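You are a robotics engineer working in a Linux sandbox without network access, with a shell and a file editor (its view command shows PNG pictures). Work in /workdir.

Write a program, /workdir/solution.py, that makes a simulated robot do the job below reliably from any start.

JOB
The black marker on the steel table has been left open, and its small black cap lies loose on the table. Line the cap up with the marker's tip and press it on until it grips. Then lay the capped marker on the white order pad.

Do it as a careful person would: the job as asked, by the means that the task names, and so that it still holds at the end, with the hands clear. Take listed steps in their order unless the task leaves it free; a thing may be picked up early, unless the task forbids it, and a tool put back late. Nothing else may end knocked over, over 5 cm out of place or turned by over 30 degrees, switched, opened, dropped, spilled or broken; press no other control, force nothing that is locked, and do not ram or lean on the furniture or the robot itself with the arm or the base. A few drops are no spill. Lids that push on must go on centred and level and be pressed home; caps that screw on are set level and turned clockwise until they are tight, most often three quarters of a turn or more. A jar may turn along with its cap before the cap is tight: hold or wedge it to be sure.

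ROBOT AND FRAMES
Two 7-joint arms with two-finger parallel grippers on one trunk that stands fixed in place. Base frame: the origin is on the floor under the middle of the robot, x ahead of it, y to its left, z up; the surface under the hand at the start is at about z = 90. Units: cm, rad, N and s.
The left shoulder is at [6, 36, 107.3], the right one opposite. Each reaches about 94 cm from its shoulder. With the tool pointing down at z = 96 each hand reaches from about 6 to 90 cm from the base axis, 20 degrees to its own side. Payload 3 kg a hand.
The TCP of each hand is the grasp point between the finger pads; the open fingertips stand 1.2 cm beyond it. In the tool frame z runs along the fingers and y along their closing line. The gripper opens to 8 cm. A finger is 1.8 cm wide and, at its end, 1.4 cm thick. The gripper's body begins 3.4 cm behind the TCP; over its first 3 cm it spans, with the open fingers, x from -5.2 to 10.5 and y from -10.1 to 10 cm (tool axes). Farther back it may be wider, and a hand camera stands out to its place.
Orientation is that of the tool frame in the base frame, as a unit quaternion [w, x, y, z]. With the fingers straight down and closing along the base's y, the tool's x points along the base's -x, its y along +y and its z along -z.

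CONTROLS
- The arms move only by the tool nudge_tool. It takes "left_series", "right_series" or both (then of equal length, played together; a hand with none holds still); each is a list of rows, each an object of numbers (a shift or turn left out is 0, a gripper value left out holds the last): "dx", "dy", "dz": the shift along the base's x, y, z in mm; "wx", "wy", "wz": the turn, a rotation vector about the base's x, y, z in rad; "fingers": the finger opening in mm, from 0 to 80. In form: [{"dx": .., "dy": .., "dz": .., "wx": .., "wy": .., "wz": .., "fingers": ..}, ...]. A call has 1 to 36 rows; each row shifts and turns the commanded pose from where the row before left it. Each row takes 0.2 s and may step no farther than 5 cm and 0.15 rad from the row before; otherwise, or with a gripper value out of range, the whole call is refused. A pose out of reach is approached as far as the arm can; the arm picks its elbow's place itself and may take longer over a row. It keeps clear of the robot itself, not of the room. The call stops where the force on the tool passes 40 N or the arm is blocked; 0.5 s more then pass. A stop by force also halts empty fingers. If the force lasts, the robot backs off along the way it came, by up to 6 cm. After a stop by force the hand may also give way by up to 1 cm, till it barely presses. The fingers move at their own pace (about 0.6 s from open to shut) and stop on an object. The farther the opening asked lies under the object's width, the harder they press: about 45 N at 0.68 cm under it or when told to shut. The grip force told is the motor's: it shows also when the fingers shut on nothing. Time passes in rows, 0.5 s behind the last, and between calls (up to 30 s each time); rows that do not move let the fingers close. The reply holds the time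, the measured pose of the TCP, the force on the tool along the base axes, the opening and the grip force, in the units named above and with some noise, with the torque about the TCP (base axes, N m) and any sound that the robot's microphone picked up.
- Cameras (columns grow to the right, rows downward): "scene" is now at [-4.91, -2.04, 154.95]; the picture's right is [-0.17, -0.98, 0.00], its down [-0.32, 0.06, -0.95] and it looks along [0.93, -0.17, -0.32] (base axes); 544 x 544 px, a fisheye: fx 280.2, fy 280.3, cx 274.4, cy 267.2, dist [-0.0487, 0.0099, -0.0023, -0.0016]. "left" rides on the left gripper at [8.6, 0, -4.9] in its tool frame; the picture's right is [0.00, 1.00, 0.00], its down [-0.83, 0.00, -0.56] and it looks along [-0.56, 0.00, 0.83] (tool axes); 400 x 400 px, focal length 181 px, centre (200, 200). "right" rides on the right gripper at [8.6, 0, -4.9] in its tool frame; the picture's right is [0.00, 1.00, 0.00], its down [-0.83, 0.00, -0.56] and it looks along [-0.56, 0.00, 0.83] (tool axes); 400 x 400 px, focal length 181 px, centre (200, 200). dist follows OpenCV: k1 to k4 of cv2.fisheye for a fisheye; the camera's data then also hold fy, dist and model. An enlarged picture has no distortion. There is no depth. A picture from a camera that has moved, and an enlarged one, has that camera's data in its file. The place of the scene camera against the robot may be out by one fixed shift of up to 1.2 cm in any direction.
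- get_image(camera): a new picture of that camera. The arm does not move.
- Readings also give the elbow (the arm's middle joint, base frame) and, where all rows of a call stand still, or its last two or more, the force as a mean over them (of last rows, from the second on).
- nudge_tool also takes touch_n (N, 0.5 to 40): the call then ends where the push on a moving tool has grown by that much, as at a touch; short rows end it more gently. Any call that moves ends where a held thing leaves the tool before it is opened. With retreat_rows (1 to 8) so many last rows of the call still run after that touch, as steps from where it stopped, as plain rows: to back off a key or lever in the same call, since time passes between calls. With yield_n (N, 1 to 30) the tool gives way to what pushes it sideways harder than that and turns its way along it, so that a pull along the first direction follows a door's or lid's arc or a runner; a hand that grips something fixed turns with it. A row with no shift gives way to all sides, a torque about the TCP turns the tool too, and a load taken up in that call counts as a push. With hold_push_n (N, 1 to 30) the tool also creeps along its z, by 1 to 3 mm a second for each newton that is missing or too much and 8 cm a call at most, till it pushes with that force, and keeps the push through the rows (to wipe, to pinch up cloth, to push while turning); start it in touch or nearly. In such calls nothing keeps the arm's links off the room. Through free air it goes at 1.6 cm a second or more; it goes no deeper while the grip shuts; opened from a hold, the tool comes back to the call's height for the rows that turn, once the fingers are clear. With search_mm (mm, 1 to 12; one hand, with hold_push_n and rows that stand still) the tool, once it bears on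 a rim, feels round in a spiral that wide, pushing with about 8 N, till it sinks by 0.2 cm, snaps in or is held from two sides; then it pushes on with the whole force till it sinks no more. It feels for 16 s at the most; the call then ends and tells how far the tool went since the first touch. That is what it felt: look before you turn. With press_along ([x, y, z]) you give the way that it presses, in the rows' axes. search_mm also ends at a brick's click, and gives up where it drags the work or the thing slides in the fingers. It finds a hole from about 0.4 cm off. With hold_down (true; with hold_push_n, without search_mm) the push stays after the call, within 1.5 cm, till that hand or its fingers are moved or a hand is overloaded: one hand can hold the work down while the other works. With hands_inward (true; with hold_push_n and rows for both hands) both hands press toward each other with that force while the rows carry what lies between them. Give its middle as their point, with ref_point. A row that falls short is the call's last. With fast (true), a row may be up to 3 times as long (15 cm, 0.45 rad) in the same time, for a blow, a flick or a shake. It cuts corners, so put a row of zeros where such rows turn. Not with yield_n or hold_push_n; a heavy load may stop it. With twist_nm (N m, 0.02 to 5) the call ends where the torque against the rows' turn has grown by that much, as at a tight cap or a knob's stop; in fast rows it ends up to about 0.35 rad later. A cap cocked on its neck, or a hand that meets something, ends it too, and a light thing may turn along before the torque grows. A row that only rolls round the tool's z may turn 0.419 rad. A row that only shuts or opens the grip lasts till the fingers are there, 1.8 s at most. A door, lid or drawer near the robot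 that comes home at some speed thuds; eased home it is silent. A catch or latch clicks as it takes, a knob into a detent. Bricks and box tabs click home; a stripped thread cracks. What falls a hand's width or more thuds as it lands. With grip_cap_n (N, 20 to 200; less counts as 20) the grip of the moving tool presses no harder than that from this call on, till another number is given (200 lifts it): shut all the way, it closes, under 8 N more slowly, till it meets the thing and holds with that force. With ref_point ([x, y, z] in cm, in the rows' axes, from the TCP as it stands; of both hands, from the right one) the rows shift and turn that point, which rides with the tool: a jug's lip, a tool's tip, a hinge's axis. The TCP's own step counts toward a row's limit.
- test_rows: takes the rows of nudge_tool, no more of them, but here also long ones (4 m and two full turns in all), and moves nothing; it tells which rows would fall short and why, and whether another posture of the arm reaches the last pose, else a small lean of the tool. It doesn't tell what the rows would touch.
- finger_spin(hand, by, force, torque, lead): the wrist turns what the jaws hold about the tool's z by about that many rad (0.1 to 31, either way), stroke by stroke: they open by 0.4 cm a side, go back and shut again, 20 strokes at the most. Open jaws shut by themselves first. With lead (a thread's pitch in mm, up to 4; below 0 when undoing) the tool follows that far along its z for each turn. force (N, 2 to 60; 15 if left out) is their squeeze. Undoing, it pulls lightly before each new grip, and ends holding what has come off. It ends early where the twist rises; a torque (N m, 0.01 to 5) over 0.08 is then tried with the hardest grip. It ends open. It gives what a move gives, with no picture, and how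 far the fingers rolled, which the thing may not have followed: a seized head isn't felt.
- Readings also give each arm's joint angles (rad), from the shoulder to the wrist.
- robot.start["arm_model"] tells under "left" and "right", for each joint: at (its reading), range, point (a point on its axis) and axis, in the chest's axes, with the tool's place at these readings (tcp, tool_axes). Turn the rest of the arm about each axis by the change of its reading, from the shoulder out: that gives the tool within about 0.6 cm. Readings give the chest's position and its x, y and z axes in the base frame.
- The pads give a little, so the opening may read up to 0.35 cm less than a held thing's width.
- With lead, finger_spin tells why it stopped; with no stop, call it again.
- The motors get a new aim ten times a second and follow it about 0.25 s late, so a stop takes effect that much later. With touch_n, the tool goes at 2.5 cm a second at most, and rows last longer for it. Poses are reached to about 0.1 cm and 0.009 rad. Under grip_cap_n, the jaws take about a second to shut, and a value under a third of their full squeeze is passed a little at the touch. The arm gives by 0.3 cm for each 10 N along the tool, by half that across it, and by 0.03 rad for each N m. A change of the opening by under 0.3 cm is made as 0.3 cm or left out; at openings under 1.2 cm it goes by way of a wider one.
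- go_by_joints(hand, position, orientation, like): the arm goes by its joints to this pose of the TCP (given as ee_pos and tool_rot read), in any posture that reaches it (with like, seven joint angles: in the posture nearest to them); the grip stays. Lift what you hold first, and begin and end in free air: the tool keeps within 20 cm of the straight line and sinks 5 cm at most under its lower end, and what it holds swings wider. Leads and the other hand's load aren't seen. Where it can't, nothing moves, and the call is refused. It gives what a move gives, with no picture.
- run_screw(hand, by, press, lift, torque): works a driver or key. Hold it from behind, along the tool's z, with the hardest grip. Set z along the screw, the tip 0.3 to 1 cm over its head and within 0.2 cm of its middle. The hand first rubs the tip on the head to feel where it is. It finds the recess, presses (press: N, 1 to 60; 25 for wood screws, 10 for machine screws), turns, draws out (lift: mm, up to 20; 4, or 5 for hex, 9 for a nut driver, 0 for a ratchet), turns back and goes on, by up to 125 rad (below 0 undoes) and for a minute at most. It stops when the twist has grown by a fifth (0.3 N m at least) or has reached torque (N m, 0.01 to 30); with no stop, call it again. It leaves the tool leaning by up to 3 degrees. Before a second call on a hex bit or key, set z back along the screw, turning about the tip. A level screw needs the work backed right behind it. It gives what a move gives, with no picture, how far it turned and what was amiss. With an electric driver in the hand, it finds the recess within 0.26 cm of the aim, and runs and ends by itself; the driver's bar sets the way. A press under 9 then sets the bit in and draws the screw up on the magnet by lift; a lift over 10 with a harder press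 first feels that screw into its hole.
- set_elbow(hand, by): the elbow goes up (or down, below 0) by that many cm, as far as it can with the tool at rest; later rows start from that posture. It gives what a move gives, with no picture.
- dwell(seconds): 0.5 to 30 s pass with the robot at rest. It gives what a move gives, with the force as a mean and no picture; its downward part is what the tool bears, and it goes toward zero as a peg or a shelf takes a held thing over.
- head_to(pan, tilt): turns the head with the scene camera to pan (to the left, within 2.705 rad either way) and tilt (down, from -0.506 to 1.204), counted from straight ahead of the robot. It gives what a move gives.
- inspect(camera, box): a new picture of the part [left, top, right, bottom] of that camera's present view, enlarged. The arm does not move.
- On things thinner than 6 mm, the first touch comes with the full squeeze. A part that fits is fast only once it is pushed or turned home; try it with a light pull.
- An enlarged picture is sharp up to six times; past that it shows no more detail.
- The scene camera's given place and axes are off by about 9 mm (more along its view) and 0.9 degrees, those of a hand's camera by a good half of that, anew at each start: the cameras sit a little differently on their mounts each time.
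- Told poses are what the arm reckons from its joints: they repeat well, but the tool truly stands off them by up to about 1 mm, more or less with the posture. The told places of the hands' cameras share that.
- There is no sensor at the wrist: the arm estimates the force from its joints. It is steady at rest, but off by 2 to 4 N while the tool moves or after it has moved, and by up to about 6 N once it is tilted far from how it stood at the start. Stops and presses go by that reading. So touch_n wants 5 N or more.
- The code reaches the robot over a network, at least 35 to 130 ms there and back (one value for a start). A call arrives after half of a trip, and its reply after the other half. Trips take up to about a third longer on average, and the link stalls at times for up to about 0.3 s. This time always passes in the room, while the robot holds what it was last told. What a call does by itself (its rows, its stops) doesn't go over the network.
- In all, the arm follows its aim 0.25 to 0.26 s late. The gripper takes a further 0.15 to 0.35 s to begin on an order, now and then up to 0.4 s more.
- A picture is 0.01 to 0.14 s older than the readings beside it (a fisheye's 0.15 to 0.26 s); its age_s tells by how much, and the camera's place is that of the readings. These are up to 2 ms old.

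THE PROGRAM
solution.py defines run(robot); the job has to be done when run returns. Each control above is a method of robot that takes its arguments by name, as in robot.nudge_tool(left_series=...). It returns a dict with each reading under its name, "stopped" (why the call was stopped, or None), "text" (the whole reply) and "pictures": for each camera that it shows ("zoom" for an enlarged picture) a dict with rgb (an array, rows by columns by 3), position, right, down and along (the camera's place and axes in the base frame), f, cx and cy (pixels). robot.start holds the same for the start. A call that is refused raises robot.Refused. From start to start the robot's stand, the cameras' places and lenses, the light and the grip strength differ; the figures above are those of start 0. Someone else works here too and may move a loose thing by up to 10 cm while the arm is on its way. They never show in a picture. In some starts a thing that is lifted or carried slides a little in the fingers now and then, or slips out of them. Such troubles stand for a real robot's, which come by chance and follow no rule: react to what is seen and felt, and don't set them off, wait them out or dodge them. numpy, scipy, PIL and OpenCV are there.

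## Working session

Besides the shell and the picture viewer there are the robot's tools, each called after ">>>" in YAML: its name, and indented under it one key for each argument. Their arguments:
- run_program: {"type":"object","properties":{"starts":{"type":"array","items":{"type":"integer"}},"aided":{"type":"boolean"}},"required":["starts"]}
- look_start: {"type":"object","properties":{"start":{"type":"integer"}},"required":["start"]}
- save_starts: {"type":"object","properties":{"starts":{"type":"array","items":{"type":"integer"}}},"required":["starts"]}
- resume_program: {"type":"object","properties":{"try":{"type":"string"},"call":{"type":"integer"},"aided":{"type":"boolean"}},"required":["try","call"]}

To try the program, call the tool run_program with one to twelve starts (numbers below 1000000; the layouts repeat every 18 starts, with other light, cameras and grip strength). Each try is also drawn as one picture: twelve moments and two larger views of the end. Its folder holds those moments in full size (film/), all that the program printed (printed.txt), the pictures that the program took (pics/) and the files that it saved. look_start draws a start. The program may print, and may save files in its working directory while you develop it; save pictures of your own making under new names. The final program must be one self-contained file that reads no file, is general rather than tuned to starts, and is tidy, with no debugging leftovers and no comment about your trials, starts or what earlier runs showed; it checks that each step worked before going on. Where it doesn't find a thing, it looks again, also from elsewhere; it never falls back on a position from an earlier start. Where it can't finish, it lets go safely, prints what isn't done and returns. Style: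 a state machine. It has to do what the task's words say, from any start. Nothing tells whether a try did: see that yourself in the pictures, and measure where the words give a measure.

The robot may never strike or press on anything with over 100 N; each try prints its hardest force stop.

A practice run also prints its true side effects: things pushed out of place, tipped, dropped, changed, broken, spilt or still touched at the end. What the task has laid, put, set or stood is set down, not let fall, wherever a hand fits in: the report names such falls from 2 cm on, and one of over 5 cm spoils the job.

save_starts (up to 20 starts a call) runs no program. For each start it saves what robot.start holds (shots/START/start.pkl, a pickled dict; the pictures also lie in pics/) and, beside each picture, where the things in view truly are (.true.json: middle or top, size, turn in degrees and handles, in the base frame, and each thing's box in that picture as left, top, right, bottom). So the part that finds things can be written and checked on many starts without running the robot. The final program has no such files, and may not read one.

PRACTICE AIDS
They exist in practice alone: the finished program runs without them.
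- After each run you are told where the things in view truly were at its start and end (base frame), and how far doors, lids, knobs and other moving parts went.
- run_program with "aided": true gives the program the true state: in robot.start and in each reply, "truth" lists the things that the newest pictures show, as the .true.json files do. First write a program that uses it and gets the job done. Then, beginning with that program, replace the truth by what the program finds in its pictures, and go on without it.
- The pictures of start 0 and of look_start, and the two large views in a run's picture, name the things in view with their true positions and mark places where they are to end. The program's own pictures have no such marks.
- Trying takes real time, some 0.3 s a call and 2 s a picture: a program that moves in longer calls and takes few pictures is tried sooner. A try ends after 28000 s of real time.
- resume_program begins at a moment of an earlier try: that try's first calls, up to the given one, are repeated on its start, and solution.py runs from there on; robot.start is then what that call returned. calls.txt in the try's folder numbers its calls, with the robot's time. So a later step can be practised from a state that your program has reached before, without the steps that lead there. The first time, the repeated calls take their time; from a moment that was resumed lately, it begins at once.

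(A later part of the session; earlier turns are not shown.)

>>> run_program:
  starts: [0]
  aided: true

```text
start 0: the program ran to its end; ended at 8 s after 13 calls; force stops 0; side effects: none; picture: runs/002_start0/film.png
truly, at the start (base frame, cm): marker middle [69.3, -14.5, 90.7], turned -78.0 degrees; order pad middle [65.8, 6.8, 90.7], turned -66.0 degrees; box lid middle [62.9, 28.2, 96.1], turned to 98.4 degrees (shut 98.0, open 0.0); fried-chicken box middle [65.8, 29.4, 95.9], turned -67.0 degrees; bottle cap middle [75.9, -3.3, 108.5], turned -70.0 degrees; corner tab middle [59.8, -28.5, 92.5], turned to 0.0 degrees (shut 89.0, open 0.0); corner tab middle [60.0, -28.5, 92.5], turned to -0.0 degrees (shut 89.0, open 0.0); side wall panel middle [51.8, -32.8, 92.5], turned to -0.0 degrees (shut 80.0, open 0.0); side wall panel middle [51.6, -32.9, 92.5], turned to -0.0 degrees (shut 80.0, open 0.0); side wall panel middle [51.5, -33.4, 92.3], turned to 0.0 degrees (shut 80.0, open 0.0); fried-chicken box middle [81.7, 10.4, 97.9], turned -44.0 degrees; lid side flap middle [67.7, -24.8, 92.5], turned to -0.0 degrees (shut 101.0, open 0.0); frosted bottle middle [75.9, -3.3, 99.4], turned -70.0 degrees; marker cap middle [62.1, -11.0, 92.1], turned -90.0 degrees; corner tab middle [43.5, -36.7, 92.5], turned to 0.0 degrees (shut 89.0, open 0.0); corner tab middle [43.7, -37.1, 92.4], turned to 0.0 degrees (shut 89.0, open 0.0)
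truly, at the end (base frame, cm): marker middle [69.3, -14.5, 90.7], turned -78.0 degrees; order pad middle [65.8, 6.8, 90.7], turned -66.0 degrees; marker cap middle [62.1, -11.0, 92.1], turned -90.0 degrees; lid side flap middle [67.7, -24.8, 92.5], turned to -0.0 degrees (shut 101.0, open 0.0); lid side flap middle [67.6, -25.1, 92.3], turned to 0.0 degrees (shut 101.0, open 0.0); lid side flap middle [68.0, -25.4, 92.3], turned to -0.0 degrees (shut 101.0, open 0.0); corner tab middle [60.0, -28.5, 92.5], turned to -0.0 degrees (shut 89.0, open 0.0); corner tab middle [59.8, -28.5, 92.5], turned to 0.0 degrees (shut 89.0, open 0.0); corner tab middle [60.3, -28.8, 92.4], turned to -0.0 degrees (shut 89.0, open 0.0); corner tab middle [59.6, -28.9, 92.3], turned to 0.0 degrees (shut 89.0, open 0.0); corner tab middle [59.9, -29.0, 92.3], turned to -0.0 degrees (shut 89.0, open 0.0); frosted bottle middle [75.9, -3.3, 99.4], turned -70.0 degrees; bottle cap middle [75.9, -3.3, 108.5], turned -70.0 degrees; side wall panel middle [51.8, -32.8, 92.5], turned to -0.0 degrees (shut 80.0, open 0.0); side wall panel middle [52.1, -33.1, 92.4], turned to -0.0 degrees (shut 80.0, open 0.0); side wall panel middle [51.6, -32.9, 92.5], turned to -0.0 degrees (shut 80.0, open 0.0)
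truly, parts that move: box lid turns from 98 (shut) to 0 (open) degrees: 98.4 at the start, 98.4 to 98.4 on the way, 98.4 at the end; corner tab turns from 89 (shut) to 0 (open) degrees: 0 at the start, 0 to 0 on the way, 0 at the end; corner tab turns from 89 (shut) to 0 (open) degrees: -0 at the start, -0 to -0 on the way, -0 at the end; side wall panel turns from 80 (shut) to 0 (open) degrees: -0 at the start, -0 to -0 on the way, -0 at the end; side wall panel turns from 80 (shut) to 0 (open) degrees: -0 at the start, -0 to -0 on the way, -0 at the end; side wall panel turns from 80 (shut) to 0 (open) degrees: 0 at the start, 0 to 0 on the way, 0 at the end; lid side flap turns from 101 (shut) to 0 (open) degrees: -0 at the start, -0 to -0 on the way, -0 at the end; corner tab turns from 89 (shut) to 0 (open) degrees: 0 at the start, 0 to 0 on the way, 0 at the end
,  1.000e-04, -8.272e-01]), 'f': 602.7, 'cx': 213.3, 'cy': 210.0, 'age_s': 0.025, 'rgb': (400, 400, 3)}
t: 5.9
left_ee_pos: [44.96, 30.07, 120.0]
left_tool_rot: [0.0, 0.001, 1.0, 0.001]
left_contact_force: [-1.8, 0.6, -0.6]
left_torque: [-0.25, 0.0, 0.06]
left_finger_gap: 7.99
left_grip_force: 0.1
left_joint angles: [0.216, -0.524, -0.051, 2.257, -0.028, 1.407, 0.176]
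left_elbow: [-2.4, 38.28, 138.8]
right_ee_pos: [60.98, -15.12, 100.99]
right_tool_rot: [0.0, 0.0, 1.0, 0.0]
right_contact_force: [-0.4, 0.5, 0.1]
right_torque: [-0.2, 0.09, 0.03]
right_finger_gap: 7.99
right_grip_force: 0.1
right_joint angles: [0.178, 0.185, 0.194, 1.998, -0.042, 0.963, 0.393]
right_elbow: [19.3, -32.01, 136.91]
right joints allow a turn about the tool's z of: [1.745, -4.014]
chest position: [-0.02, 0.0, 107.3]
chest axes: [[1.0, 0.0, 0.0002], [0.0, 1.0, 0.0], [-0.0002, 0.0, 1.0]]
head pan, tilt: [-0.175, 0.33]
[]
4.00 times; it has an f, cx and cy of its own
{'position': array([ 52.35, -15.13, 105.87]), 'right': array([-0.0015,  1.    , -0.0011]), 'down': array([0.8273, 0.0017, 0.5617]), 'along': array([ 5.617e-01, -1.000e-04, -8.273e-01]), 'f': 723.2, 'cx': 24.0, 'cy': 188.0, 'age_s': 0.035, 'rgb': (400, 400, 3)}
2.50 times; it has an f, cx and cy of its own
{'position': array([ 52.35, -15.12, 105.88]), 'right': array([-0.0016,  1.    , -0.0011]), 'down': array([0.8271, 0.0019, 0.5619]), 'along': array([ 0.5619, -0.    , -0.8271]), 'f': 452.0, 'cx': 190.0, 'cy': 90.0, 'age_s': 0.041, 'rgb': (400, 400, 3)}
t: 7.8
left_ee_pos: [44.97, 30.06, 119.99]
left_tool_rot: [0.0, 0.001, 1.0, 0.001]
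left_contact_force: [-1.2, 0.6, -0.5]
left_torque: [-0.25, 0.04, 0.05]
left_finger_gap: 7.99
left_grip_force: 0.1
left_joint angles: [0.216, -0.524, -0.051, 2.257, -0.028, 1.407, 0.176]
left_elbow: [-2.4, 38.28, 138.8]
right_ee_pos: [60.97, -15.1, 100.98]
right_tool_rot: [0.0, 0.0, 1.0, 0.0]
right_contact_force: [-0.3, 0.3, 0.0]
right_torque: [-0.2, 0.15, 0.05]
right_finger_gap: 7.99
right_grip_force: 0.1
right_joint angles: [0.178, 0.185, 0.194, 1.998, -0.044, 0.962, 0.393]
right_elbow: [19.3, -32.01, 136.91]
chest position: [0.0, 0.0, 107.3]
chest axes: [[1.0, 0.0, 0.0], [0.0, 1.0, 0.0], [0.0, 0.0, 1.0]]
head pan, tilt: [-0.15, 0.75] []
{'position': array([ -6.41,  -1.52, 150.31]), 'right': array([-0.1502, -0.9886,  0.    ]), 'down': array([-0.674 ,  0.1024, -0.7316]), 'along': array([ 0.7233, -0.1099, -0.6817]), 'f': 1030.5, 'cx': 290.0, 'cy': 301.2, 'age_s': 0.196, 'rgb': (544, 544, 3)}
```

```bash
cd /workdir; ls -R runs/002_start0 | head -60; cat runs/002_start0/calls.txt; cat > mont.py <<'E'
import sys
from PIL import Image, ImageDraw
out=sys.argv[1]; cols=int(sys.argv[2]); sz=int(sys.argv[3]); fs=sys.argv[4:]
rows=(len(fs)+cols-1)//cols
im=Image.new('RGB',(cols*sz,rows*sz))
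for k,f in enumerate(fs):
    a=Image.open(f).convert('RGB'); s=sz/max(a.size); a=a.resize((int(a.size[0]*s),int(a.size[1]*s)),Image.LANCZOS)
    ImageDraw.Draw(a).text((3,3),'/'.join(f.split('/')[1::2])[-45:],fill=(255,255,0))
    im.paste(a,(sz*(k%cols),sz*(k//cols)))
im.save(out)
E
python3 mont.py pics/m.png 3 600 $(ls runs/002_start0/pics/*zoom*.png)
```

```text
runs/002_start0:
calls.txt
film
film.png
pics
printed.txt
solution.py

runs/002_start0/film:
00_0s.png
01_0s.png
02_0s.png
03_6s.png
04_6s.png
05_6s.png
06_6s.png
07_6s.png
08_6s.png
09_8s.png
10_8s.png
11_8s.png

runs/002_start0/pics:
000_left.json
000_left.png
000_right.json
000_right.png
000_scene.json
000_scene.png
003_right.json
003_right.png
004_zoom.json
004_zoom.png
005_right.json
005_right.png
006_zoom.json
006_zoom.png
009_right.json
009_right.png
010_zoom.json
010_zoom.png
011_right.json
011_right.png
012_zoom.json
012_zoom.png
014_zoom.json
014_zoom.png
1 2.2 s nudge_tool
2 3.8 s nudge_tool
3 3.9 s get_image
4 4.0 s inspect
5 4.2 s get_image
6 4.3 s inspect
7 5.9 s nudge_tool
8 6.0 s get_image
9 6.2 s inspect
10 6.3 s get_image
11 6.4 s inspect
12 7.8 s head_to
13 7.9 s inspect
```

View /workdir/pics/m.png

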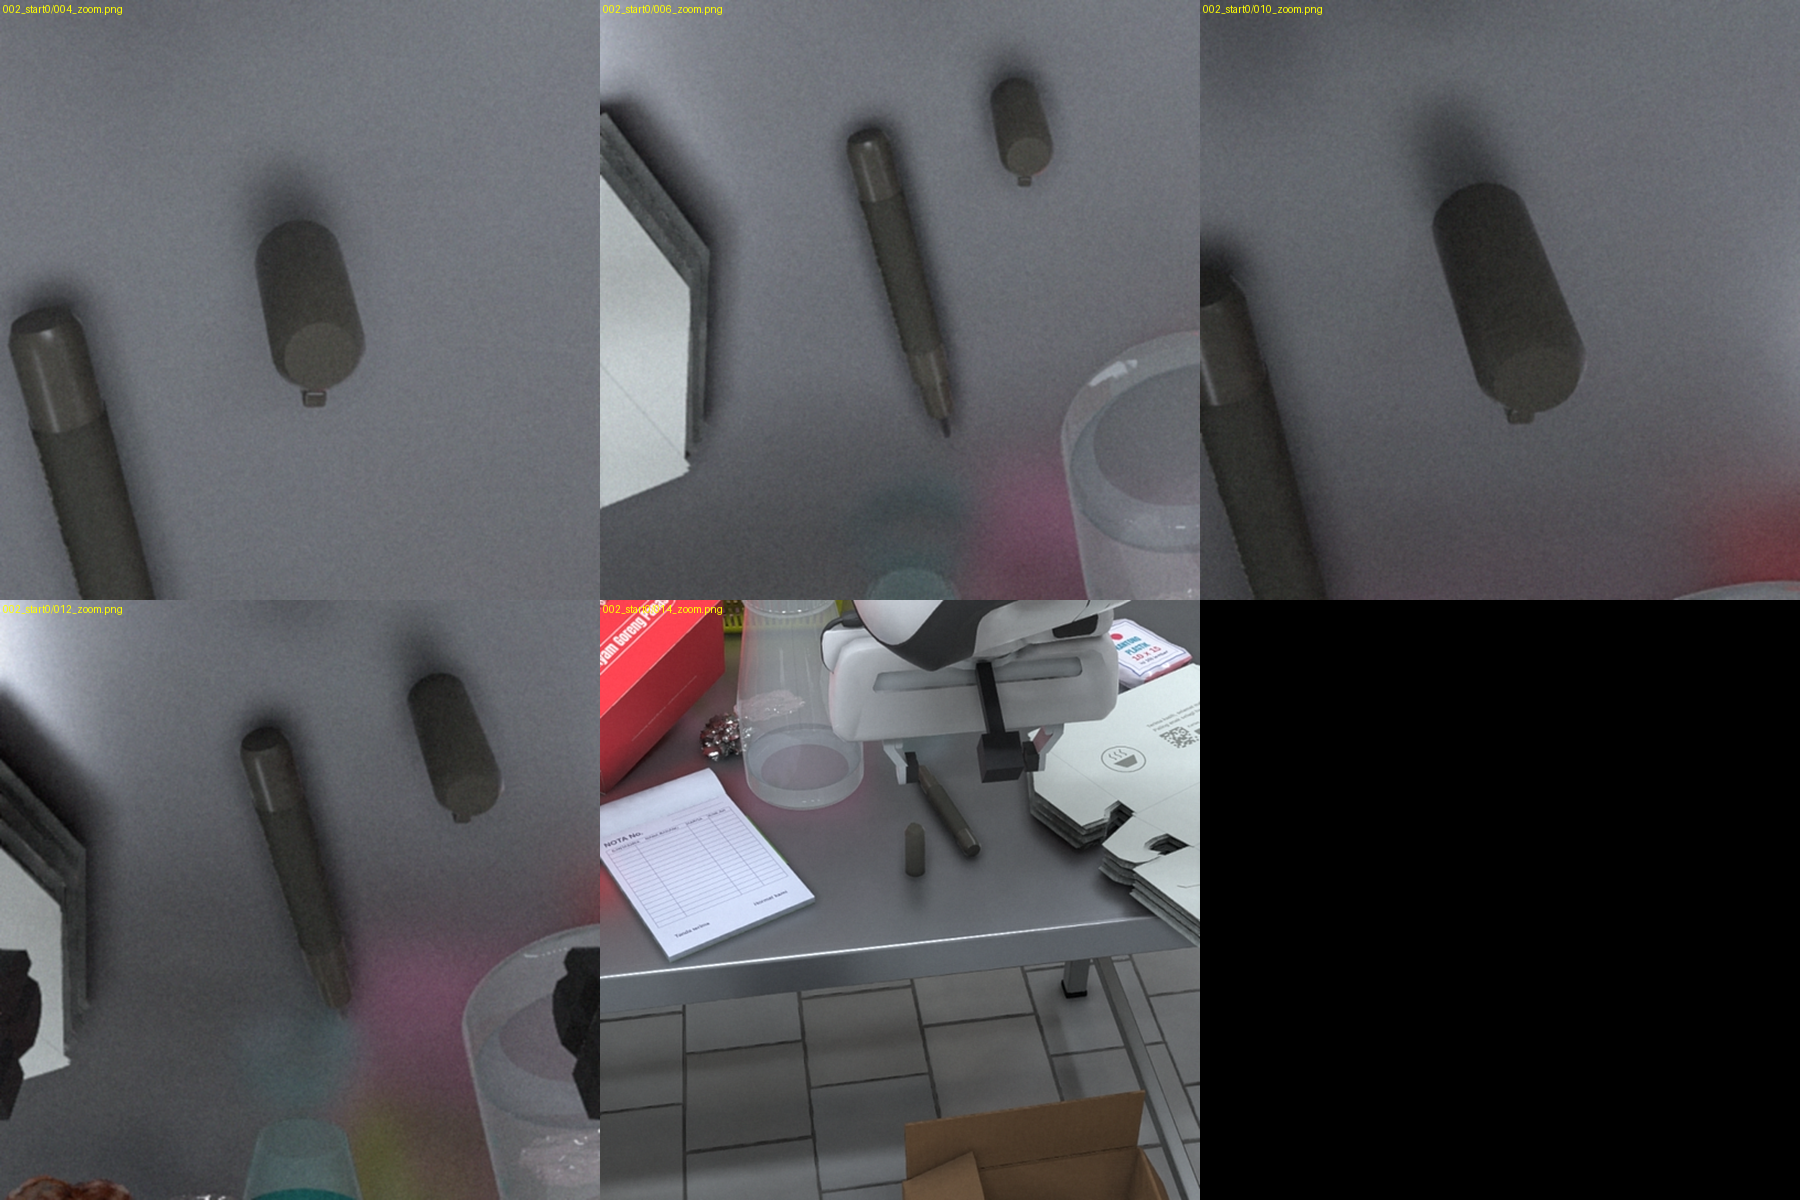

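View /workdir/runs/002_start0/film.png

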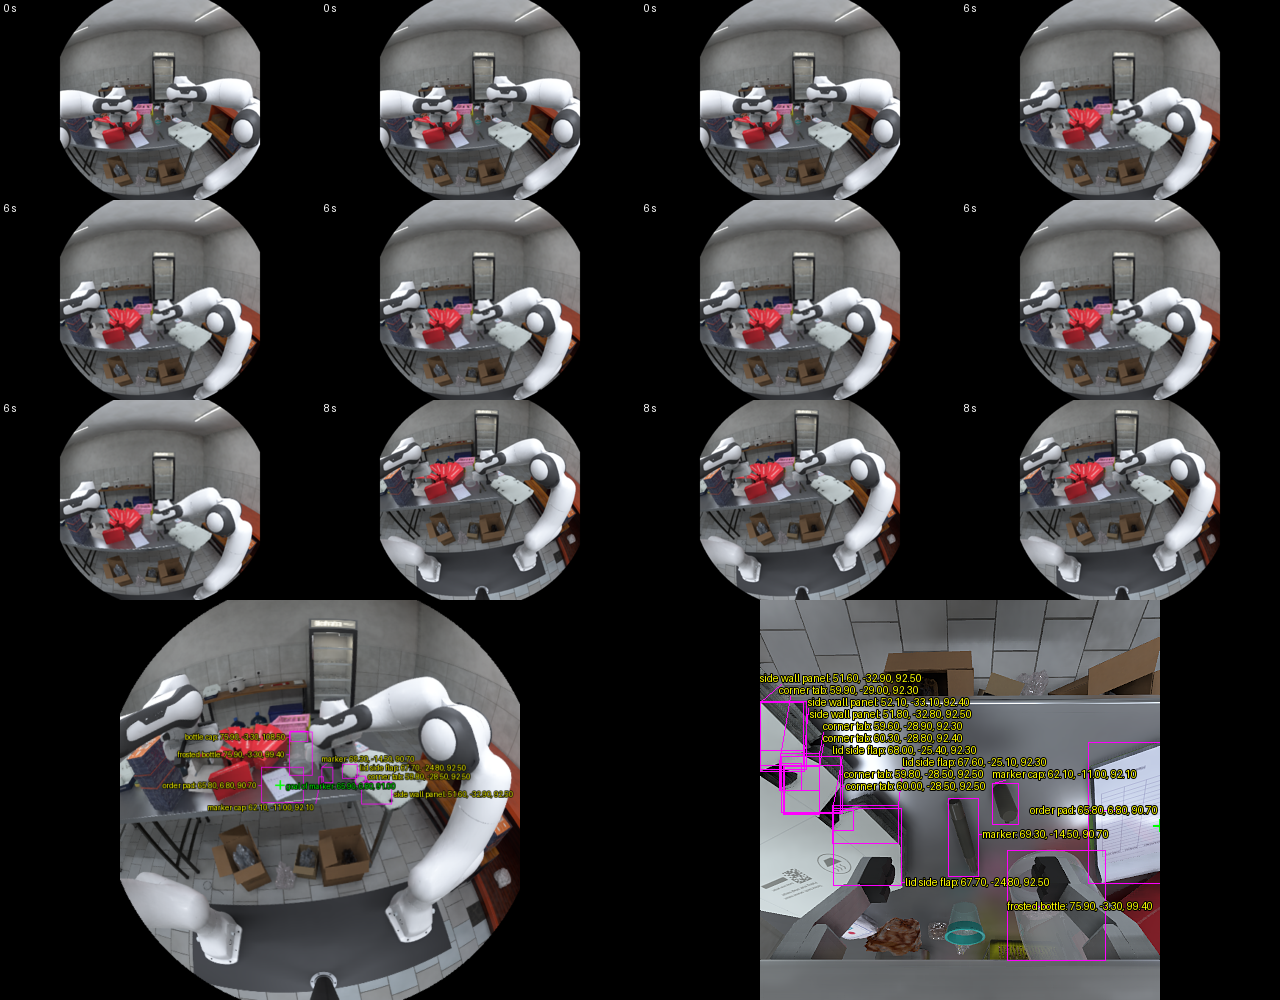

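```bash
cd /workdir; cat > kin.py <<'E'
import numpy as np, pickle
from scipy.spatial.transform import Rotation as Rot
def q2R(q): return Rot.from_quat([q[1],q[2],q[3],q[0]]).as_matrix()
class Arm:
    def __init__(s,m):
        s.at=np.array(m['at']);s.rng=np.array(m['range']);s.pt=np.array(m['point'])+[0,0,107.3];s.ax=np.array(m['axis']);s.ax/=np.linalg.norm(s.ax,axis=1)[:,None]
        s.tcp=np.array(m['tcp'])+[0,0,107.3];s.R=np.array(m['tool_axes']).T
    def fk(s,q):
        R=np.eye(3);t=np.zeros(3);P=[];A=[]
        for i in range(7):
            P.append(R@s.pt[i]+t);A.append(R@s.ax[i])
            r=Rot.from_rotvec(s.ax[i]*(q[i]-s.at[i])).as_matrix()
            t=R@(s.pt[i]-r@s.pt[i])+t;R=R@r
        return R@s.tcp+t,R@s.R,np.array(P),np.array(A)
    def ik(s,q,p,R,n=40):
        q=np.array(q,float)
        p0,R0,_,_=s.fk(q);w=Rot.from_matrix(R@R0.T).as_rotvec()
        for k in range(n+15):
            a=min(1,(k+1)/n)
            pt=p0+a*(p-p0);Rt=Rot.from_rotvec(a*w).as_matrix()@R0
            for _ in range(2):
                x,Rx,P,A=s.fk(q)
                J=np.vstack([np.cross(A,x-P).T/30,A.T]);e=np.r_[(pt-x)/30,Rot.from_matrix(Rt@Rx.T).as_rotvec()]
                q=np.clip(q+J.T@np.linalg.solve(J@J.T+1e-3*np.eye(6),e),s.rng[:,0],s.rng[:,1])
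        x,Rx,P,A=s.fk(q)
        return q,np.linalg.norm(x-p),Rot.from_matrix(R@Rx.T).magnitude(),P
def frame(z,x):
    z=np.array(z,float);z/=np.linalg.norm(z);x=np.array(x,float);x-=z*(x@z);x/=np.linalg.norm(x);return np.c_[x,np.cross(z,x),z]
if __name__=='__main__':
    np.set_printoptions(precision=2,suppress=True,linewidth=200)
    for i in range(0,18,3):
        s=pickle.load(open(f'shots/{i}/start.pkl','rb'))
        for h in ('left','right'):
            p=s['pictures'][h];R=q2R(s[h+'_tool_rot'])
            print(i,h,R.T@(p['position']-s[h+'_ee_pos']),R.T@p['along']*100,R.T@p['right']*100,p['f'],p['cx'],p['cy'])
        p=s['pictures']['scene'];print('   ',p['f'],p['cx'],p['cy'])
    s=pickle.load(open('shots/0/start.pkl','rb'))
    L=Arm(s['arm_model']['left']);Rr=Arm(s['arm_model']['right'])
    for az in (90,60,45,120):
      for el in (0,25,45):
        a,e=np.radians(az),np.radians(el)
        d=np.array([np.cos(a)*np.cos(e),np.sin(a)*np.cos(e),np.sin(e)])
        up=np.array([0,0,1.])-d*d[2];up/=np.linalg.norm(up)
        tip=np.array([59,-8,104.])
        q,ep,er,P=Rr.ik(Rr.at,tip-8*d,frame(-up,-d));print(az,el,'R',q,round(ep,2),round(er,2),P[3],P[5])
        for name,x in (('up',up),('down',-up),('near',np.cross(up,d)),('far',-np.cross(up,d))):
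            q,ep,er,P=L.ik(L.at,tip+2*d,frame(-d,x));print('      L',name,q,round(ep,2),round(er,2),P[3],P[5])
E
python3 kin.py
```

```text
0 left [ 8.55  0.03 -4.82] [-56.28   0.13  82.66] [  0.23 100.    -0.01] 180.8 200.0 200.0
0 right [ 8.64 -0.03 -4.96] [-56.22   0.03  82.7 ] [  0.16 100.     0.09] 180.8 200.0 200.0
    280.2 274.4 267.2
3 left [ 8.66  0.   -4.83] [-56.32   0.07  82.64] [  0.07 100.    -0.03] 180.8 200.0 200.0
3 right [ 8.58  0.04 -4.93] [-56.24  -0.01  82.69] [  0.13 100.     0.08] 180.8 200.0 200.0
    280.2 274.4 267.2
6 left [ 8.66  0.01 -4.82] [-56.24   0.07  82.68] [  0.04 100.    -0.04] 180.8 200.0 200.0
6 right [ 8.53 -0.01 -4.93] [-56.23   0.05  82.69] [  0.03 100.    -0.03] 180.8 200.0 200.0
    280.2 274.4 267.2
9 left [ 8.63 -0.01 -4.8 ] [-56.24   0.1   82.69] [ -0.08 100.    -0.18] 180.8 200.0 200.0
9 right [ 8.56  0.01 -4.94] [-56.27   0.15  82.67] [  0.03 100.    -0.17] 180.8 200.0 200.0
    280.2 274.4 267.2
12 left [ 8.66  0.01 -4.83] [-56.1    0.02  82.78] [ -0.01 100.    -0.03] 180.8 200.0 200.0
12 right [ 8.56  0.01 -4.92] [-56.17  -0.05  82.73] [ -0.02 100.     0.05] 180.8 200.0 200.0
    280.2 274.4 267.2
15 left [ 8.54 -0.04 -4.82] [-56.18   0.15  82.73] [  0.04 100.    -0.15] 180.8 200.0 200.0
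15 right [ 8.64  0.02 -4.91] [-56.15   0.05  82.74] [ -0.07 100.    -0.11] 180.8 200.0 200.0
    280.2 274.4 267.2
90 0 R [ 0.22  0.09  0.15  2.04 -0.01  1.01 -1.2 ] 0.0 0.0 [ 16.35 -32.48 138.08] [ 50.8  -19.19 124.7 ]
      L up [0.2  0.41 0.25 2.   1.83 1.22 0.68] 0.0 0.0 [ 25.04  30.07 133.17] [ 53.45  14.7  110.83]
      L down [ 0.37  0.4   0.06  2.    1.88  1.27 -2.45] 0.0 0.0 [ 24.25  28.37 133.29] [ 53.35  14.7  110.74]
      L near [ 0.24  0.4   0.21  2.    1.84  1.23 -0.89] 0.0 0.0 [ 24.87  29.71 133.21] [ 53.43  14.7  110.81]
      L far [-0.39  1.54  1.41  1.33 -2.86 -0.58 -0.25] 1.68 0.07 [ 38.35  40.51 107.02] [ 67.54  14.76 101.8 ]
90 25 R [ 0.24  0.1   0.04  2.17  0.57  0.84 -1.67] 0.0 0.0 [ 16.85 -32.97 137.96] [ 50.25 -23.2  119.75]
      L up [0.32 0.29 0.21 1.96 1.46 0.87 1.04] 0.0 0.0 [ 21.49  29.07 135.21] [ 51.43  10.68 117.65]
      L down [ 0.34  0.29  0.19  1.96  1.47  0.87 -2.1 ] 0.0 0.0 [ 21.41  28.93 135.22] [ 51.42  10.68 117.64]
      L near [ 0.29  0.3   0.24  1.96  1.45  0.86 -0.53] 0.0 0.0 [ 21.6   29.27 135.2 ] [ 51.41  10.69 117.64]
      L far [ 0.52  0.29 -0.01  1.96  1.5   0.92 -3.65] 0.0 0.03 [ 20.74  27.72 135.25] [ 51.45  10.67 117.67]
90 45 R [ 0.28  0.17 -0.05  2.18  1.06  0.92 -2.08] 0.0 0.0 [ 19.01 -32.68 137.07] [ 51.31 -25.27 115.99]
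      L up [0.41 0.27 0.18 1.91 0.97 0.74 1.48] 0.0 0.0 [ 20.36  28.12 135.56] [ 50.24   7.47 120.63]
      L down [ 0.32  0.28  0.29  1.91  0.93  0.72 -1.65] 0.0 0.0 [ 20.74  28.74 135.53] [ 50.23   7.58 120.53]
      L near [ 0.34  0.28  0.26  1.91  0.94  0.73 -0.08] 0.0 0.0 [ 20.63  28.57 135.54] [ 50.23   7.54 120.56]
      L far [ 0.36  0.27  0.23  1.91  0.95  0.73 -3.23] 0.0 0.0 [ 20.56  28.44 135.55] [ 50.24   7.53 120.58]
60 0 R [ 0.24 -0.01  0.17  2.16  0.    0.99 -0.64] 0.0 0.0 [ 13.29 -32.81 138.98] [ 46.91 -18.4  124.7 ]
      L up [0.15 0.71 0.26 1.54 1.33 1.61 0.92] 0.0 0.0 [ 32.02  29.99 126.11] [ 64.28  15.16 109.32]
      L down [ 0.23  0.7   0.16  1.54  1.38  1.65 -2.23] 0.0 0.0 [ 31.6   28.8  126.27] [ 64.32  15.14 109.37]
      L near [ 0.13  0.71  0.29  1.54  1.32  1.6  -0.65] 0.0 0.0 [ 32.1   30.24 126.07] [ 64.27  15.17 109.31]
      L far [ 0.47  0.7  -0.17  1.53  1.54  1.78  2.08] 0.01 0.4 [ 30.34  25.24 126.24] [ 64.37  15.11 109.45]
60 25 R [ 0.35 -0.05  0.04  2.41  0.58  0.49 -1.13] 0.0 0.0 [ 12.05 -33.41 139.29] [ 42.41 -20.86 117.78]
      L up [0.25 0.55 0.2  1.56 1.05 1.39 1.07] 0.0 0.0 [ 28.31  28.54 129.96] [ 61.72  12.1  117.46]
      L down [ 0.23  0.55  0.22  1.57  1.04  1.38 -2.07] 0.0 0.0 [ 28.42  28.8  129.93] [ 61.71  12.13 117.42]
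      L near [ 0.2   0.56  0.26  1.57  1.02  1.36 -0.5 ] 0.0 0.0 [ 28.58  29.18 129.89] [ 61.7   12.16 117.39]
      L far [ 0.97  0.69 -0.77  1.54  1.5   1.74  2.08] 0.01 0.47 [ 24.64  18.95 128.01] [ 61.93  11.68 118.03]
60 45 R [ 0.52  0.02 -0.1   2.4   1.49  0.43 -1.95] 0.0 0.0 [ 14.14 -32.29 138.72] [ 42.93 -19.49 115.28]
      L up [0.35 0.47 0.17 1.57 0.76 1.24 1.24] 0.0 0.0 [ 25.79  27.25 131.76] [ 58.81   8.33 122.06]
      L down [ 0.26  0.48  0.28  1.57  0.71  1.22 -1.88] 0.0 0.0 [ 26.3   28.22 131.68] [ 58.83   8.49 121.91]
      L near [ 0.28  0.48  0.26  1.57  0.72  1.22 -0.31] 0.0 0.0 [ 26.19  28.01 131.7 ] [ 58.82   8.45 121.95]
      L far [ 1.32  0.89 -1.28  1.51  1.54  1.8   2.08] 0.01 0.54 [ 20.06  12.58 125.21] [ 58.88   6.99 123.18]
45 0 R [ 0.25 -0.04  0.19  2.2   0.01  0.98 -0.35] 0.0 0.0 [ 12.28 -32.79 139.19] [ 45.36 -17.36 124.7 ]
      L up [0.16 0.93 0.3  1.17 1.15 1.84 1.05] 0.0 0.0 [ 35.3   28.71 119.76] [ 69.65  13.45 108.37]
      L down [ 0.2   0.93  0.24  1.17  1.19  1.86 -2.1 ] 0.0 0.0 [ 35.1   28.12 119.87] [ 69.68  13.43 108.42]
      L near [ 0.14  0.94  0.34  1.18  1.12  1.82 -0.51] 0.0 0.0 [ 35.44  29.13 119.67] [ 69.63  13.48 108.32]
      L far [ 0.51  0.93 -0.28  1.16  1.53  2.07  2.08] 0.02 0.5 [ 33.44  23.36 119.7 ] [ 69.78  13.31 108.7 ]
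45 25 R [ 0.37 -0.09  0.09  2.5   0.44  0.35 -0.71] 0.0 0.0 [ 10.68 -33.41 139.52] [ 39.36 -19.54 116.55]
      L up [0.26 0.75 0.22 1.24 0.89 1.66 1.08] 0.0 0.0 [ 32.05  27.36 125.01] [ 66.83  10.77 117.39]
      L down [ 0.22  0.75  0.27  1.25  0.86  1.64 -2.06] 0.0 0.0 [ 32.26  27.87 124.93] [ 66.82  10.83 117.3 ]
      L near [ 0.2   0.76  0.3   1.25  0.84  1.63 -0.48] 0.0 0.0 [ 32.36  28.11 124.9 ] [ 66.81  10.86 117.27]
      L far [ 0.87  0.9  -0.81  1.21  1.51  2.03  2.08] 0.01 0.45 [ 28.78  18.28 122.6 ] [ 66.94  10.13 118.17]
45 45 R [ 0.67  0.02 -0.13  2.39  1.82  0.18 -1.99] 0.0 0.0 [ 13.63 -31.26 138.7 ] [ 40.77 -14.88 115.51]
      L up [0.35 0.62 0.18 1.32 0.65 1.49 1.14] 0.0 0.0 [ 28.94  26.12 128.35] [ 62.87   7.19 122.63]
      L down [ 0.26  0.63  0.31  1.33  0.58  1.46 -1.97] 0.0 0.0 [ 29.51  27.23 128.21] [ 62.92   7.4  122.45]
      L near [ 0.28  0.63  0.28  1.32  0.59  1.47 -0.4 ] 0.0 0.0 [ 29.37  26.97 128.26] [ 62.9    7.35 122.5 ]
      L far [ 1.15  0.97 -1.21  1.26  1.49  1.98  2.08] 0.01 0.42 [ 24.31  13.78 122.71] [ 62.73   5.69 123.78]
120 0 R [ 0.19  0.21  0.17  1.88 -0.04  1.05 -1.71] 0.0 0.0 [ 19.96 -31.84 136.53] [ 54.84 -18.21 124.7 ]
      L up [0.35 0.25 0.24 2.19 2.55 0.92 0.32] 0.0 0.0 [ 19.91  28.8  135.96] [ 45.25  10.28 112.35]
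      L down [ 0.58  0.24  0.    2.19  2.56  0.95 -2.78] 0.0 0.0 [ 18.96  27.42 136.03] [ 44.95  10.1  112.22]
      L near [ 0.43  0.24  0.16  2.19  2.55  0.93 -1.24] 0.0 0.0 [ 19.57  28.32 136.  ] [ 45.14  10.21 112.31]
      L far [ 0.89  0.21 -0.32  2.33 -2.86  1.06  1.93] 11.24 0.82 [ 17.03  26.42 136.51] [ 41.94  12.21 109.68]
120 25 R [ 0.16  0.31  0.1   1.84  0.43  1.15 -2.04] 0.0 0.0 [ 23.   -32.41 134.96] [ 58.4  -22.64 121.06]
      L up [0.45 0.22 0.25 2.03 2.13 0.35 0.78] 0.0 0.0 [ 18.21  27.81 136.46] [ 44.68   4.44 119.27]
      L down [ 0.44  0.22  0.26  2.03  2.13  0.34 -2.36] 0.0 0.0 [ 18.26  27.85 136.46] [ 44.69   4.44 119.27]
      L near [ 0.45  0.22  0.26  2.03  2.13  0.35 -0.79] 0.0 0.0 [ 18.23  27.83 136.46] [ 44.68   4.43 119.27]
      L far [-0.49  0.79  1.22  1.81 -2.86 -0.04  0.46] 0.0 0.0 [ 31.24  40.68 127.5 ] [ 56.37  12.35 117.11]
120 45 R [ 0.15  0.42  0.05  1.79  0.74  1.33 -2.23] 0.0 0.0 [ 26.07 -32.68 132.85] [ 61.23 -25.71 116.81]
      L up [0.52 0.21 0.22 2.07 1.01 0.22 1.88] 0.0 0.0 [ 17.64  27.29 136.55] [ 42.77   3.37 118.15]
      L down [ 0.31  0.22  0.44  2.08  0.93  0.18 -1.2 ] 0.0 0.0 [ 18.45  28.3  136.5 ] [ 42.74   3.73 117.82]
      L near [0.42 0.21 0.32 2.07 0.98 0.2  0.34] 0.0 0.0 [ 18.    27.74 136.53] [ 42.75   3.51 118.01]
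      L far [ 0.03  0.26  0.73  2.11  0.74  0.13 -2.65] 0.0 0.0 [ 19.88  30.08 136.27] [ 42.8    4.59 117.1 ]
```

```bash
cd /workdir; cat > base.py <<'E'
import numpy as np
from scipy.spatial.transform import Rotation as Rot
np.set_printoptions(precision=2,suppress=True,linewidth=200)
def q2R(q): return Rot.from_quat([q[1],q[2],q[3],q[0]]).as_matrix()
def frame(z,x):
    z=np.array(z,float);z/=np.linalg.norm(z);x=np.array(x,float);x-=z*(x@z);x/=np.linalg.norm(x);return np.c_[x,np.cross(z,x),z]
def down(yaw): return frame([0,0,-1],[-np.cos(yaw),-np.sin(yaw),0])
def proj(p,X):
    d=np.asarray(X,float)-p['position']
    x,y,z=d@p['right'],d@p['down'],d@p['along']
    if 'dist' in p:
        r=np.hypot(x,y);t=np.arctan2(r,z);k=p['dist'];td=t*(1+k[0]*t**2+k[1]*t**4+k[2]*t**6+k[3]*t**8)
        return np.array([p['cx']+p['f']*td*x/r,p['cy']+p['fy']*td*y/r])
    return np.array([p['cx']+p['f']*x/z,p['cy']+p['f']*y/z])
class B:
    def __init__(s,robot): s.robot=robot;s.r=robot.start;s.view={}
    def pose(s,h): return np.array(s.r[h+'_ee_pos']),q2R(s.r[h+'_tool_rot'])
    def rows(s,h,pos,R,step=30,n=None):
        p0,R0=s.pose(h)
        w=Rot.from_matrix((R if R is not None else R0)@R0.T).as_rotvec()
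        d=(np.array(pos)-p0)*10
        n=n or int(max(1,np.ceil(np.linalg.norm(d)/step),np.ceil(np.linalg.norm(w)/0.12)))
        return [dict(dx=d[0]/n,dy=d[1]/n,dz=d[2]/n,wx=w[0]/n,wy=w[1]/n,wz=w[2]/n) for _ in range(n)]
    def log(s,h,tag=''):
        r=s.r;print(tag,r['t'],h,r[h+'_ee_pos'],'F',r[h+'_contact_force'],'gap',r[h+'_finger_gap'],r[h+'_grip_force'],'stop:',r['stopped'],{k:v for k,v in r.items() if 'sound' in k or 'heard' in k})
    def move(s,h,pos,R=None,fingers=None,step=30,**kw):
        rows=s.rows(h,pos,R,step)
        if fingers is not None: rows[0]['fingers']=fingers
        s.r=s.robot.nudge_tool(**{h+'_series':rows},**kw);s.log(h,'move')
    def grip(s,h,f,**kw):
        s.r=s.robot.nudge_tool(**{h+'_series':[dict(fingers=f),{},{}]},**kw);s.log(h,'grip')
    def img(s,cam):
        r=s.robot.get_image(camera=cam);s.last=r;s.view[cam]=r['pictures'][cam];return s.view[cam]
    def zoom(s,cam,X,half):
        p=s.img(cam)
        u=np.clip(proj(p,X),half,p['rgb'].shape[0]-half)
        r=s.robot.inspect(camera=cam,box=[int(u[0]-half),int(u[1]-half),int(u[0]+half),int(u[1]+half)])
        s.last=r
        return r['pictures']['zoom']
    def truth(s,name):
        t=s.last['truth']
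        if isinstance(t,dict): t=t['things']
        for x in t:
            if x['name']==name: return x
    def show(s):
        for n in ('marker','marker cap'):
            t=s.truth(n); print('  TRUTH',n,t and (t['centre'],t['yaw'],t['tilt'],t['foot_top_z']))
E
cat base.py > solution.py; cat >> solution.py <<'E'
def run(robot):
    b=B(robot)
    b.r=robot.head_to(pan=-0.1,tilt=0.75)
    b.move('left',[50,25,120]);b.move('right',[50,-35,120])
    b.zoom('scene',[66,-6,91],55);print(b.last['truth']);b.show()
    cap=np.array(b.truth('marker cap')['centre']);m=b.truth('marker');pad=np.array(b.truth('order pad')['centre'])
    b.move('left',[cap[0]-4,cap[1],116],down(0))
    b.move('left',[cap[0],cap[1],100],fingers=40)
    b.zoom('left',cap,60);b.show()
    cap=np.array(b.truth('marker cap')['centre'])
    b.move('left',[cap[0],cap[1],93.2],step=15)
    b.zoom('left',cap,60)
    b.grip('left',0);print(b.r['text'])
    b.zoom('left',cap,60);b.show()
    b.move('left',[cap[0],cap[1],99])
    b.zoom('left',b.pose('left')[0],60);b.show()
    b.move('left',[cap[0]-4,cap[1]+22,108])
    yaw=np.radians(m['yaw']+90);d=np.array([np.cos(yaw),np.sin(yaw),0]);g=np.array(m['centre'])-2.5*d
    b.move('right',[g[0]-6,g[1],116],down(yaw))
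    b.move('right',[g[0],g[1],100],fingers=40)
    b.zoom('right',m['centre'],80);b.show()
    m=b.truth('marker');yaw=np.radians(m['yaw']+90);d=np.array([np.cos(yaw),np.sin(yaw),0]);g=np.array(m['centre'])-2.5*d
    b.move('right',[g[0],g[1],91.4],down(yaw),step=15,touch_n=8)
    b.grip('right',0)
    b.img('right');b.show()
    b.move('right',[g[0],g[1],98])
    b.img('right');b.show()
    a,e=np.radians(90),np.radians(25)
    d=np.array([np.cos(a)*np.cos(e),np.sin(a)*np.cos(e),np.sin(e)])
    up=np.array([0,0,1.])-d*d[2];up/=np.linalg.norm(up)
    tip=np.array([cap[0]-3,cap[1]+2,102.])
    b.move('right',[tip[0],g[1]-2,99])
    b.move('right',tip-9.15*d+0.65*up,frame(-up,-d))
    b.move('left',tip+12*d,frame(-d,up))
    b.move('left',tip+4.2*d)
    b.zoom('left',tip,60);b.show()
    b.zoom('right',tip,50);b.show()
    b.zoom('scene',tip,42);b.show()
    for k in range(12):
        p=b.pose('left')[0]
        b.move('left',p-(1.0 if k<3 else 0.3)*d,step=2)
        b.r=robot.dwell(seconds=0.5)
        print('   ',(b.pose('left')[0]-tip)@d,np.array(b.r['left_contact_force'])@d,np.array(b.r['right_contact_force'])@d,b.r['left_contact_force'],[l for l in b.r['text'].split('\n') if 'sound' in l or 'click' in l])
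        if k>=2: b.zoom('scene',tip,42);b.show()
        if abs(np.array(b.r['left_contact_force'])@d)>30: break
    print(b.r['text'])
E
```

```text
(no output)
```

>>> run_program:
  starts: [0]
  aided: true

```text
start 0: the program crashed; ended at 5 s after 5 calls; force stops 0; side effects: none; picture: runs/003_start0/film.png
truly, at the start (base frame, cm): marker middle [69.3, -14.5, 90.7], turned -78.0 degrees; order pad middle [65.8, 6.8, 90.7], turned -66.0 degrees; box lid middle [62.9, 28.2, 96.1], turned to 98.4 degrees (shut 98.0, open 0.0); fried-chicken box middle [65.8, 29.4, 95.9], turned -67.0 degrees; bottle cap middle [75.9, -3.3, 108.5], turned -70.0 degrees; corner tab middle [59.8, -28.5, 92.5], turned to 0.0 degrees (shut 89.0, open 0.0); corner tab middle [60.0, -28.5, 92.5], turned to -0.0 degrees (shut 89.0, open 0.0); side wall panel middle [51.8, -32.8, 92.5], turned to -0.0 degrees (shut 80.0, open 0.0); side wall panel middle [51.6, -32.9, 92.5], turned to -0.0 degrees (shut 80.0, open 0.0); side wall panel middle [51.5, -33.4, 92.3], turned to 0.0 degrees (shut 80.0, open 0.0); fried-chicken box middle [81.7, 10.4, 97.9], turned -44.0 degrees; lid side flap middle [67.7, -24.8, 92.5], turned to -0.0 degrees (shut 101.0, open 0.0); frosted bottle middle [75.9, -3.3, 99.4], turned -70.0 degrees; marker cap middle [62.1, -11.0, 92.1], turned -90.0 degrees; corner tab middle [43.5, -36.7, 92.5], turned to 0.0 degrees (shut 89.0, open 0.0); corner tab middle [43.7, -37.1, 92.4], turned to 0.0 degrees (shut 89.0, open 0.0)
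truly, at the end (base frame, cm): marker middle [69.3, -14.5, 90.7], turned -78.0 degrees; order pad middle [65.8, 6.8, 90.7], turned -66.0 degrees; box lid middle [62.9, 28.2, 96.1], turned to 98.4 degrees (shut 98.0, open 0.0); side wall panel middle [51.6, -32.9, 92.5], turned to -0.0 degrees (shut 80.0, open 0.0); side wall panel middle [51.8, -32.8, 92.5], turned to -0.0 degrees (shut 80.0, open 0.0); side wall panel middle [51.5, -33.4, 92.3], turned to 0.0 degrees (shut 80.0, open 0.0); corner tab middle [43.5, -36.7, 92.5], turned to 0.0 degrees (shut 89.0, open 0.0); corner tab middle [43.3, -37.0, 92.5], turned to 0.0 degrees (shut 89.0, open 0.0); corner tab middle [43.7, -37.1, 92.4], turned to 0.0 degrees (shut 89.0, open 0.0); corner tab middle [43.2, -37.5, 92.3], turned to 0.0 degrees (shut 89.0, open 0.0); fried-chicken box middle [65.8, 29.4, 95.9], turned -67.0 degrees; blue-backed box blank middle [57.3, -44.0, 92.5], turned -63.0 degrees; corner tab middle [59.8, -28.5, 92.5], turned to 0.0 degrees (shut 89.0, open 0.0); front wall panel middle [49.1, -48.1, 92.5], turned to 0.0 degrees (shut 83.0, open 0.0); front wall panel middle [49.0, -48.5, 92.3], turned to 0.0 degrees (shut 83.0, open 0.0); stiff spare blank middle [63.6, -41.1, 92.2], turned -62.0 degrees
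truly, parts that move: box lid turns from 98 (shut) to 0 (open) degrees: 98.4 at the start, 98.4 to 98.4 on the way, 98.4 at the end; corner tab turns from 89 (shut) to 0 (open) degrees: 0 at the start, 0 to 0 on the way, 0 at the end; corner tab turns from 89 (shut) to 0 (open) degrees: -0 at the start, -0 to -0 on the way, -0 at the end; side wall panel turns from 80 (shut) to 0 (open) degrees: -0 at the start, -0 to -0 on the way, -0 at the end; side wall panel turns from 80 (shut) to 0 (open) degrees: -0 at the start, -0 to -0 on the way, -0 at the end; side wall panel turns from 80 (shut) to 0 (open) degrees: 0 at the start, 0 to 0 on the way, 0 at the end; lid side flap turns from 101 (shut) to 0 (open) degrees: -0 at the start, -0 to -0 on the way, -0 at the end; corner tab turns from 89 (shut) to 0 (open) degrees: 0 at the start, 0 to 0 on the way, 0 at the end
e': 'corner tab', 'centre': [43.5, -36.7, 92.5], 'handles': [[42.1, -34.6, 92.5]], 'moves': 'turns', 'axis': [0.96, 0.29, 0.0], 'pivot': [41.9, -39.8, 92.5], 'now': 0.0, 'shut_open': [89.0, 0.0]}, {'name': 'corner tab', 'centre': [43.3, -37.0, 92.5], 'handles': [[41.8, -34.8, 92.5]], 'moves': 'turns', 'axis': [0.96, 0.3, 0.0], 'pivot': [41.8, -40.0, 92.5], 'now': 0.0, 'shut_open': [89.0, 0.0]}, {'name': 'corner tab', 'centre': [43.7, -37.1, 92.4], 'handles': [[42.3, -34.9, 92.4]], 'moves': 'turns', 'axis': [0.96, 0.29, 0.0], 'pivot': [42.2, -40.1, 92.4], 'now': 0.0, 'shut_open': [89.0, 0.0]}, {'name': 'corner tab', 'centre': [43.2, -37.5, 92.3], 'handles': [[41.8, -35.4, 92.3]], 'moves': 'turns', 'axis': [0.95, 0.31, 0.0], 'pivot': [41.8, -40.6, 92.3], 'now': 0.0, 'shut_open': [89.0, 0.0]}, {'name': 'fried-chicken box', 'centre': [65.8, 29.4, 95.9], 'size': [19.6, 12.3, 6.3], 'yaw': -67.0, 'tilt': 85, 'foot_top_z':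 [89.5, 102.3]}, {'name': 'blue-backed box blank', 'centre': [57.3, -44.0, 92.5], 'size': [19.0, 12.5, 0.1], 'yaw': -63.0, 'tilt': 0, 'foot_top_z': [92.5, 92.5]}, {'name': 'corner tab', 'centre': [59.8, -28.5, 92.5], 'handles': [[58.8, -26.1, 92.5]], 'moves': 'turns', 'axis': [0.8, 0.6, 0.0], 'pivot': [58.4, -32.6, 92.5], 'now': 0.0, 'shut_open': [89.0, 0.0]}, {'name': 'corner tab', 'centre': [60.0, -28.5, 92.5], 'handles': [[59.1, -26.0, 92.5]], 'moves': 'turns', 'axis': [0.8, 0.59, 0.0], 'pivot': [58.7, -32.5, 92.5], 'now': -0.0, 'shut_open': [89.0, 0.0]}, {'name': 'front wall panel', 'centre': [49.1, -48.1, 92.5], 'handles': [[46.6, -49.4, 92.5]], 'moves': 'turns', 'axis': [-0.46, 0.89, 0.0], 'pivot': [56.0, -55.3, 92.5], 'now': 0.0, 'shut_open': [83.0, 0.0]}, {'name': 'front wall panel', 'centre': [49.0, -48.5, 92.3], 'handles': [[46.4, -49.7, 92.3]], 'moves': 'turns', 'axis': [-0.44, 0.9, 0.0], 'pivot': [55.8, -55.7, 92.3], 'now': 0.0, 'shut_open': [83.0, 0.0]}]
  TRUTH marker ([69.3, -14.5, 90.7], -78.0, 90, [89.8, 91.6])
  TRUTH marker cap None
Traceback (most recent call last):
  File "solution.py", line 53, in run
    cap=np.array(b.truth('marker cap')['centre']);m=b.truth('marker');pad=np.array(b.truth('order pad')['centre'])
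                 ~~~~~~~~~~~~~~~~~~~~~^^^^^^^^^^
TypeError: 'NoneType' object is not subscriptable
```

```bash
cd /workdir; python3 - <<'E'
s=open('solution.py').read()
s=s.replace("print(b.last['truth']);b.show()","b.show()").replace("cap=np.array(b.truth('marker cap')['centre']);m=","cap=np.array([62.1,-11,92.1]);m=")
s+="    print('\\n'*300)\n"
open('solution.py','w').write(s)
E
```

```text
(no output)
```

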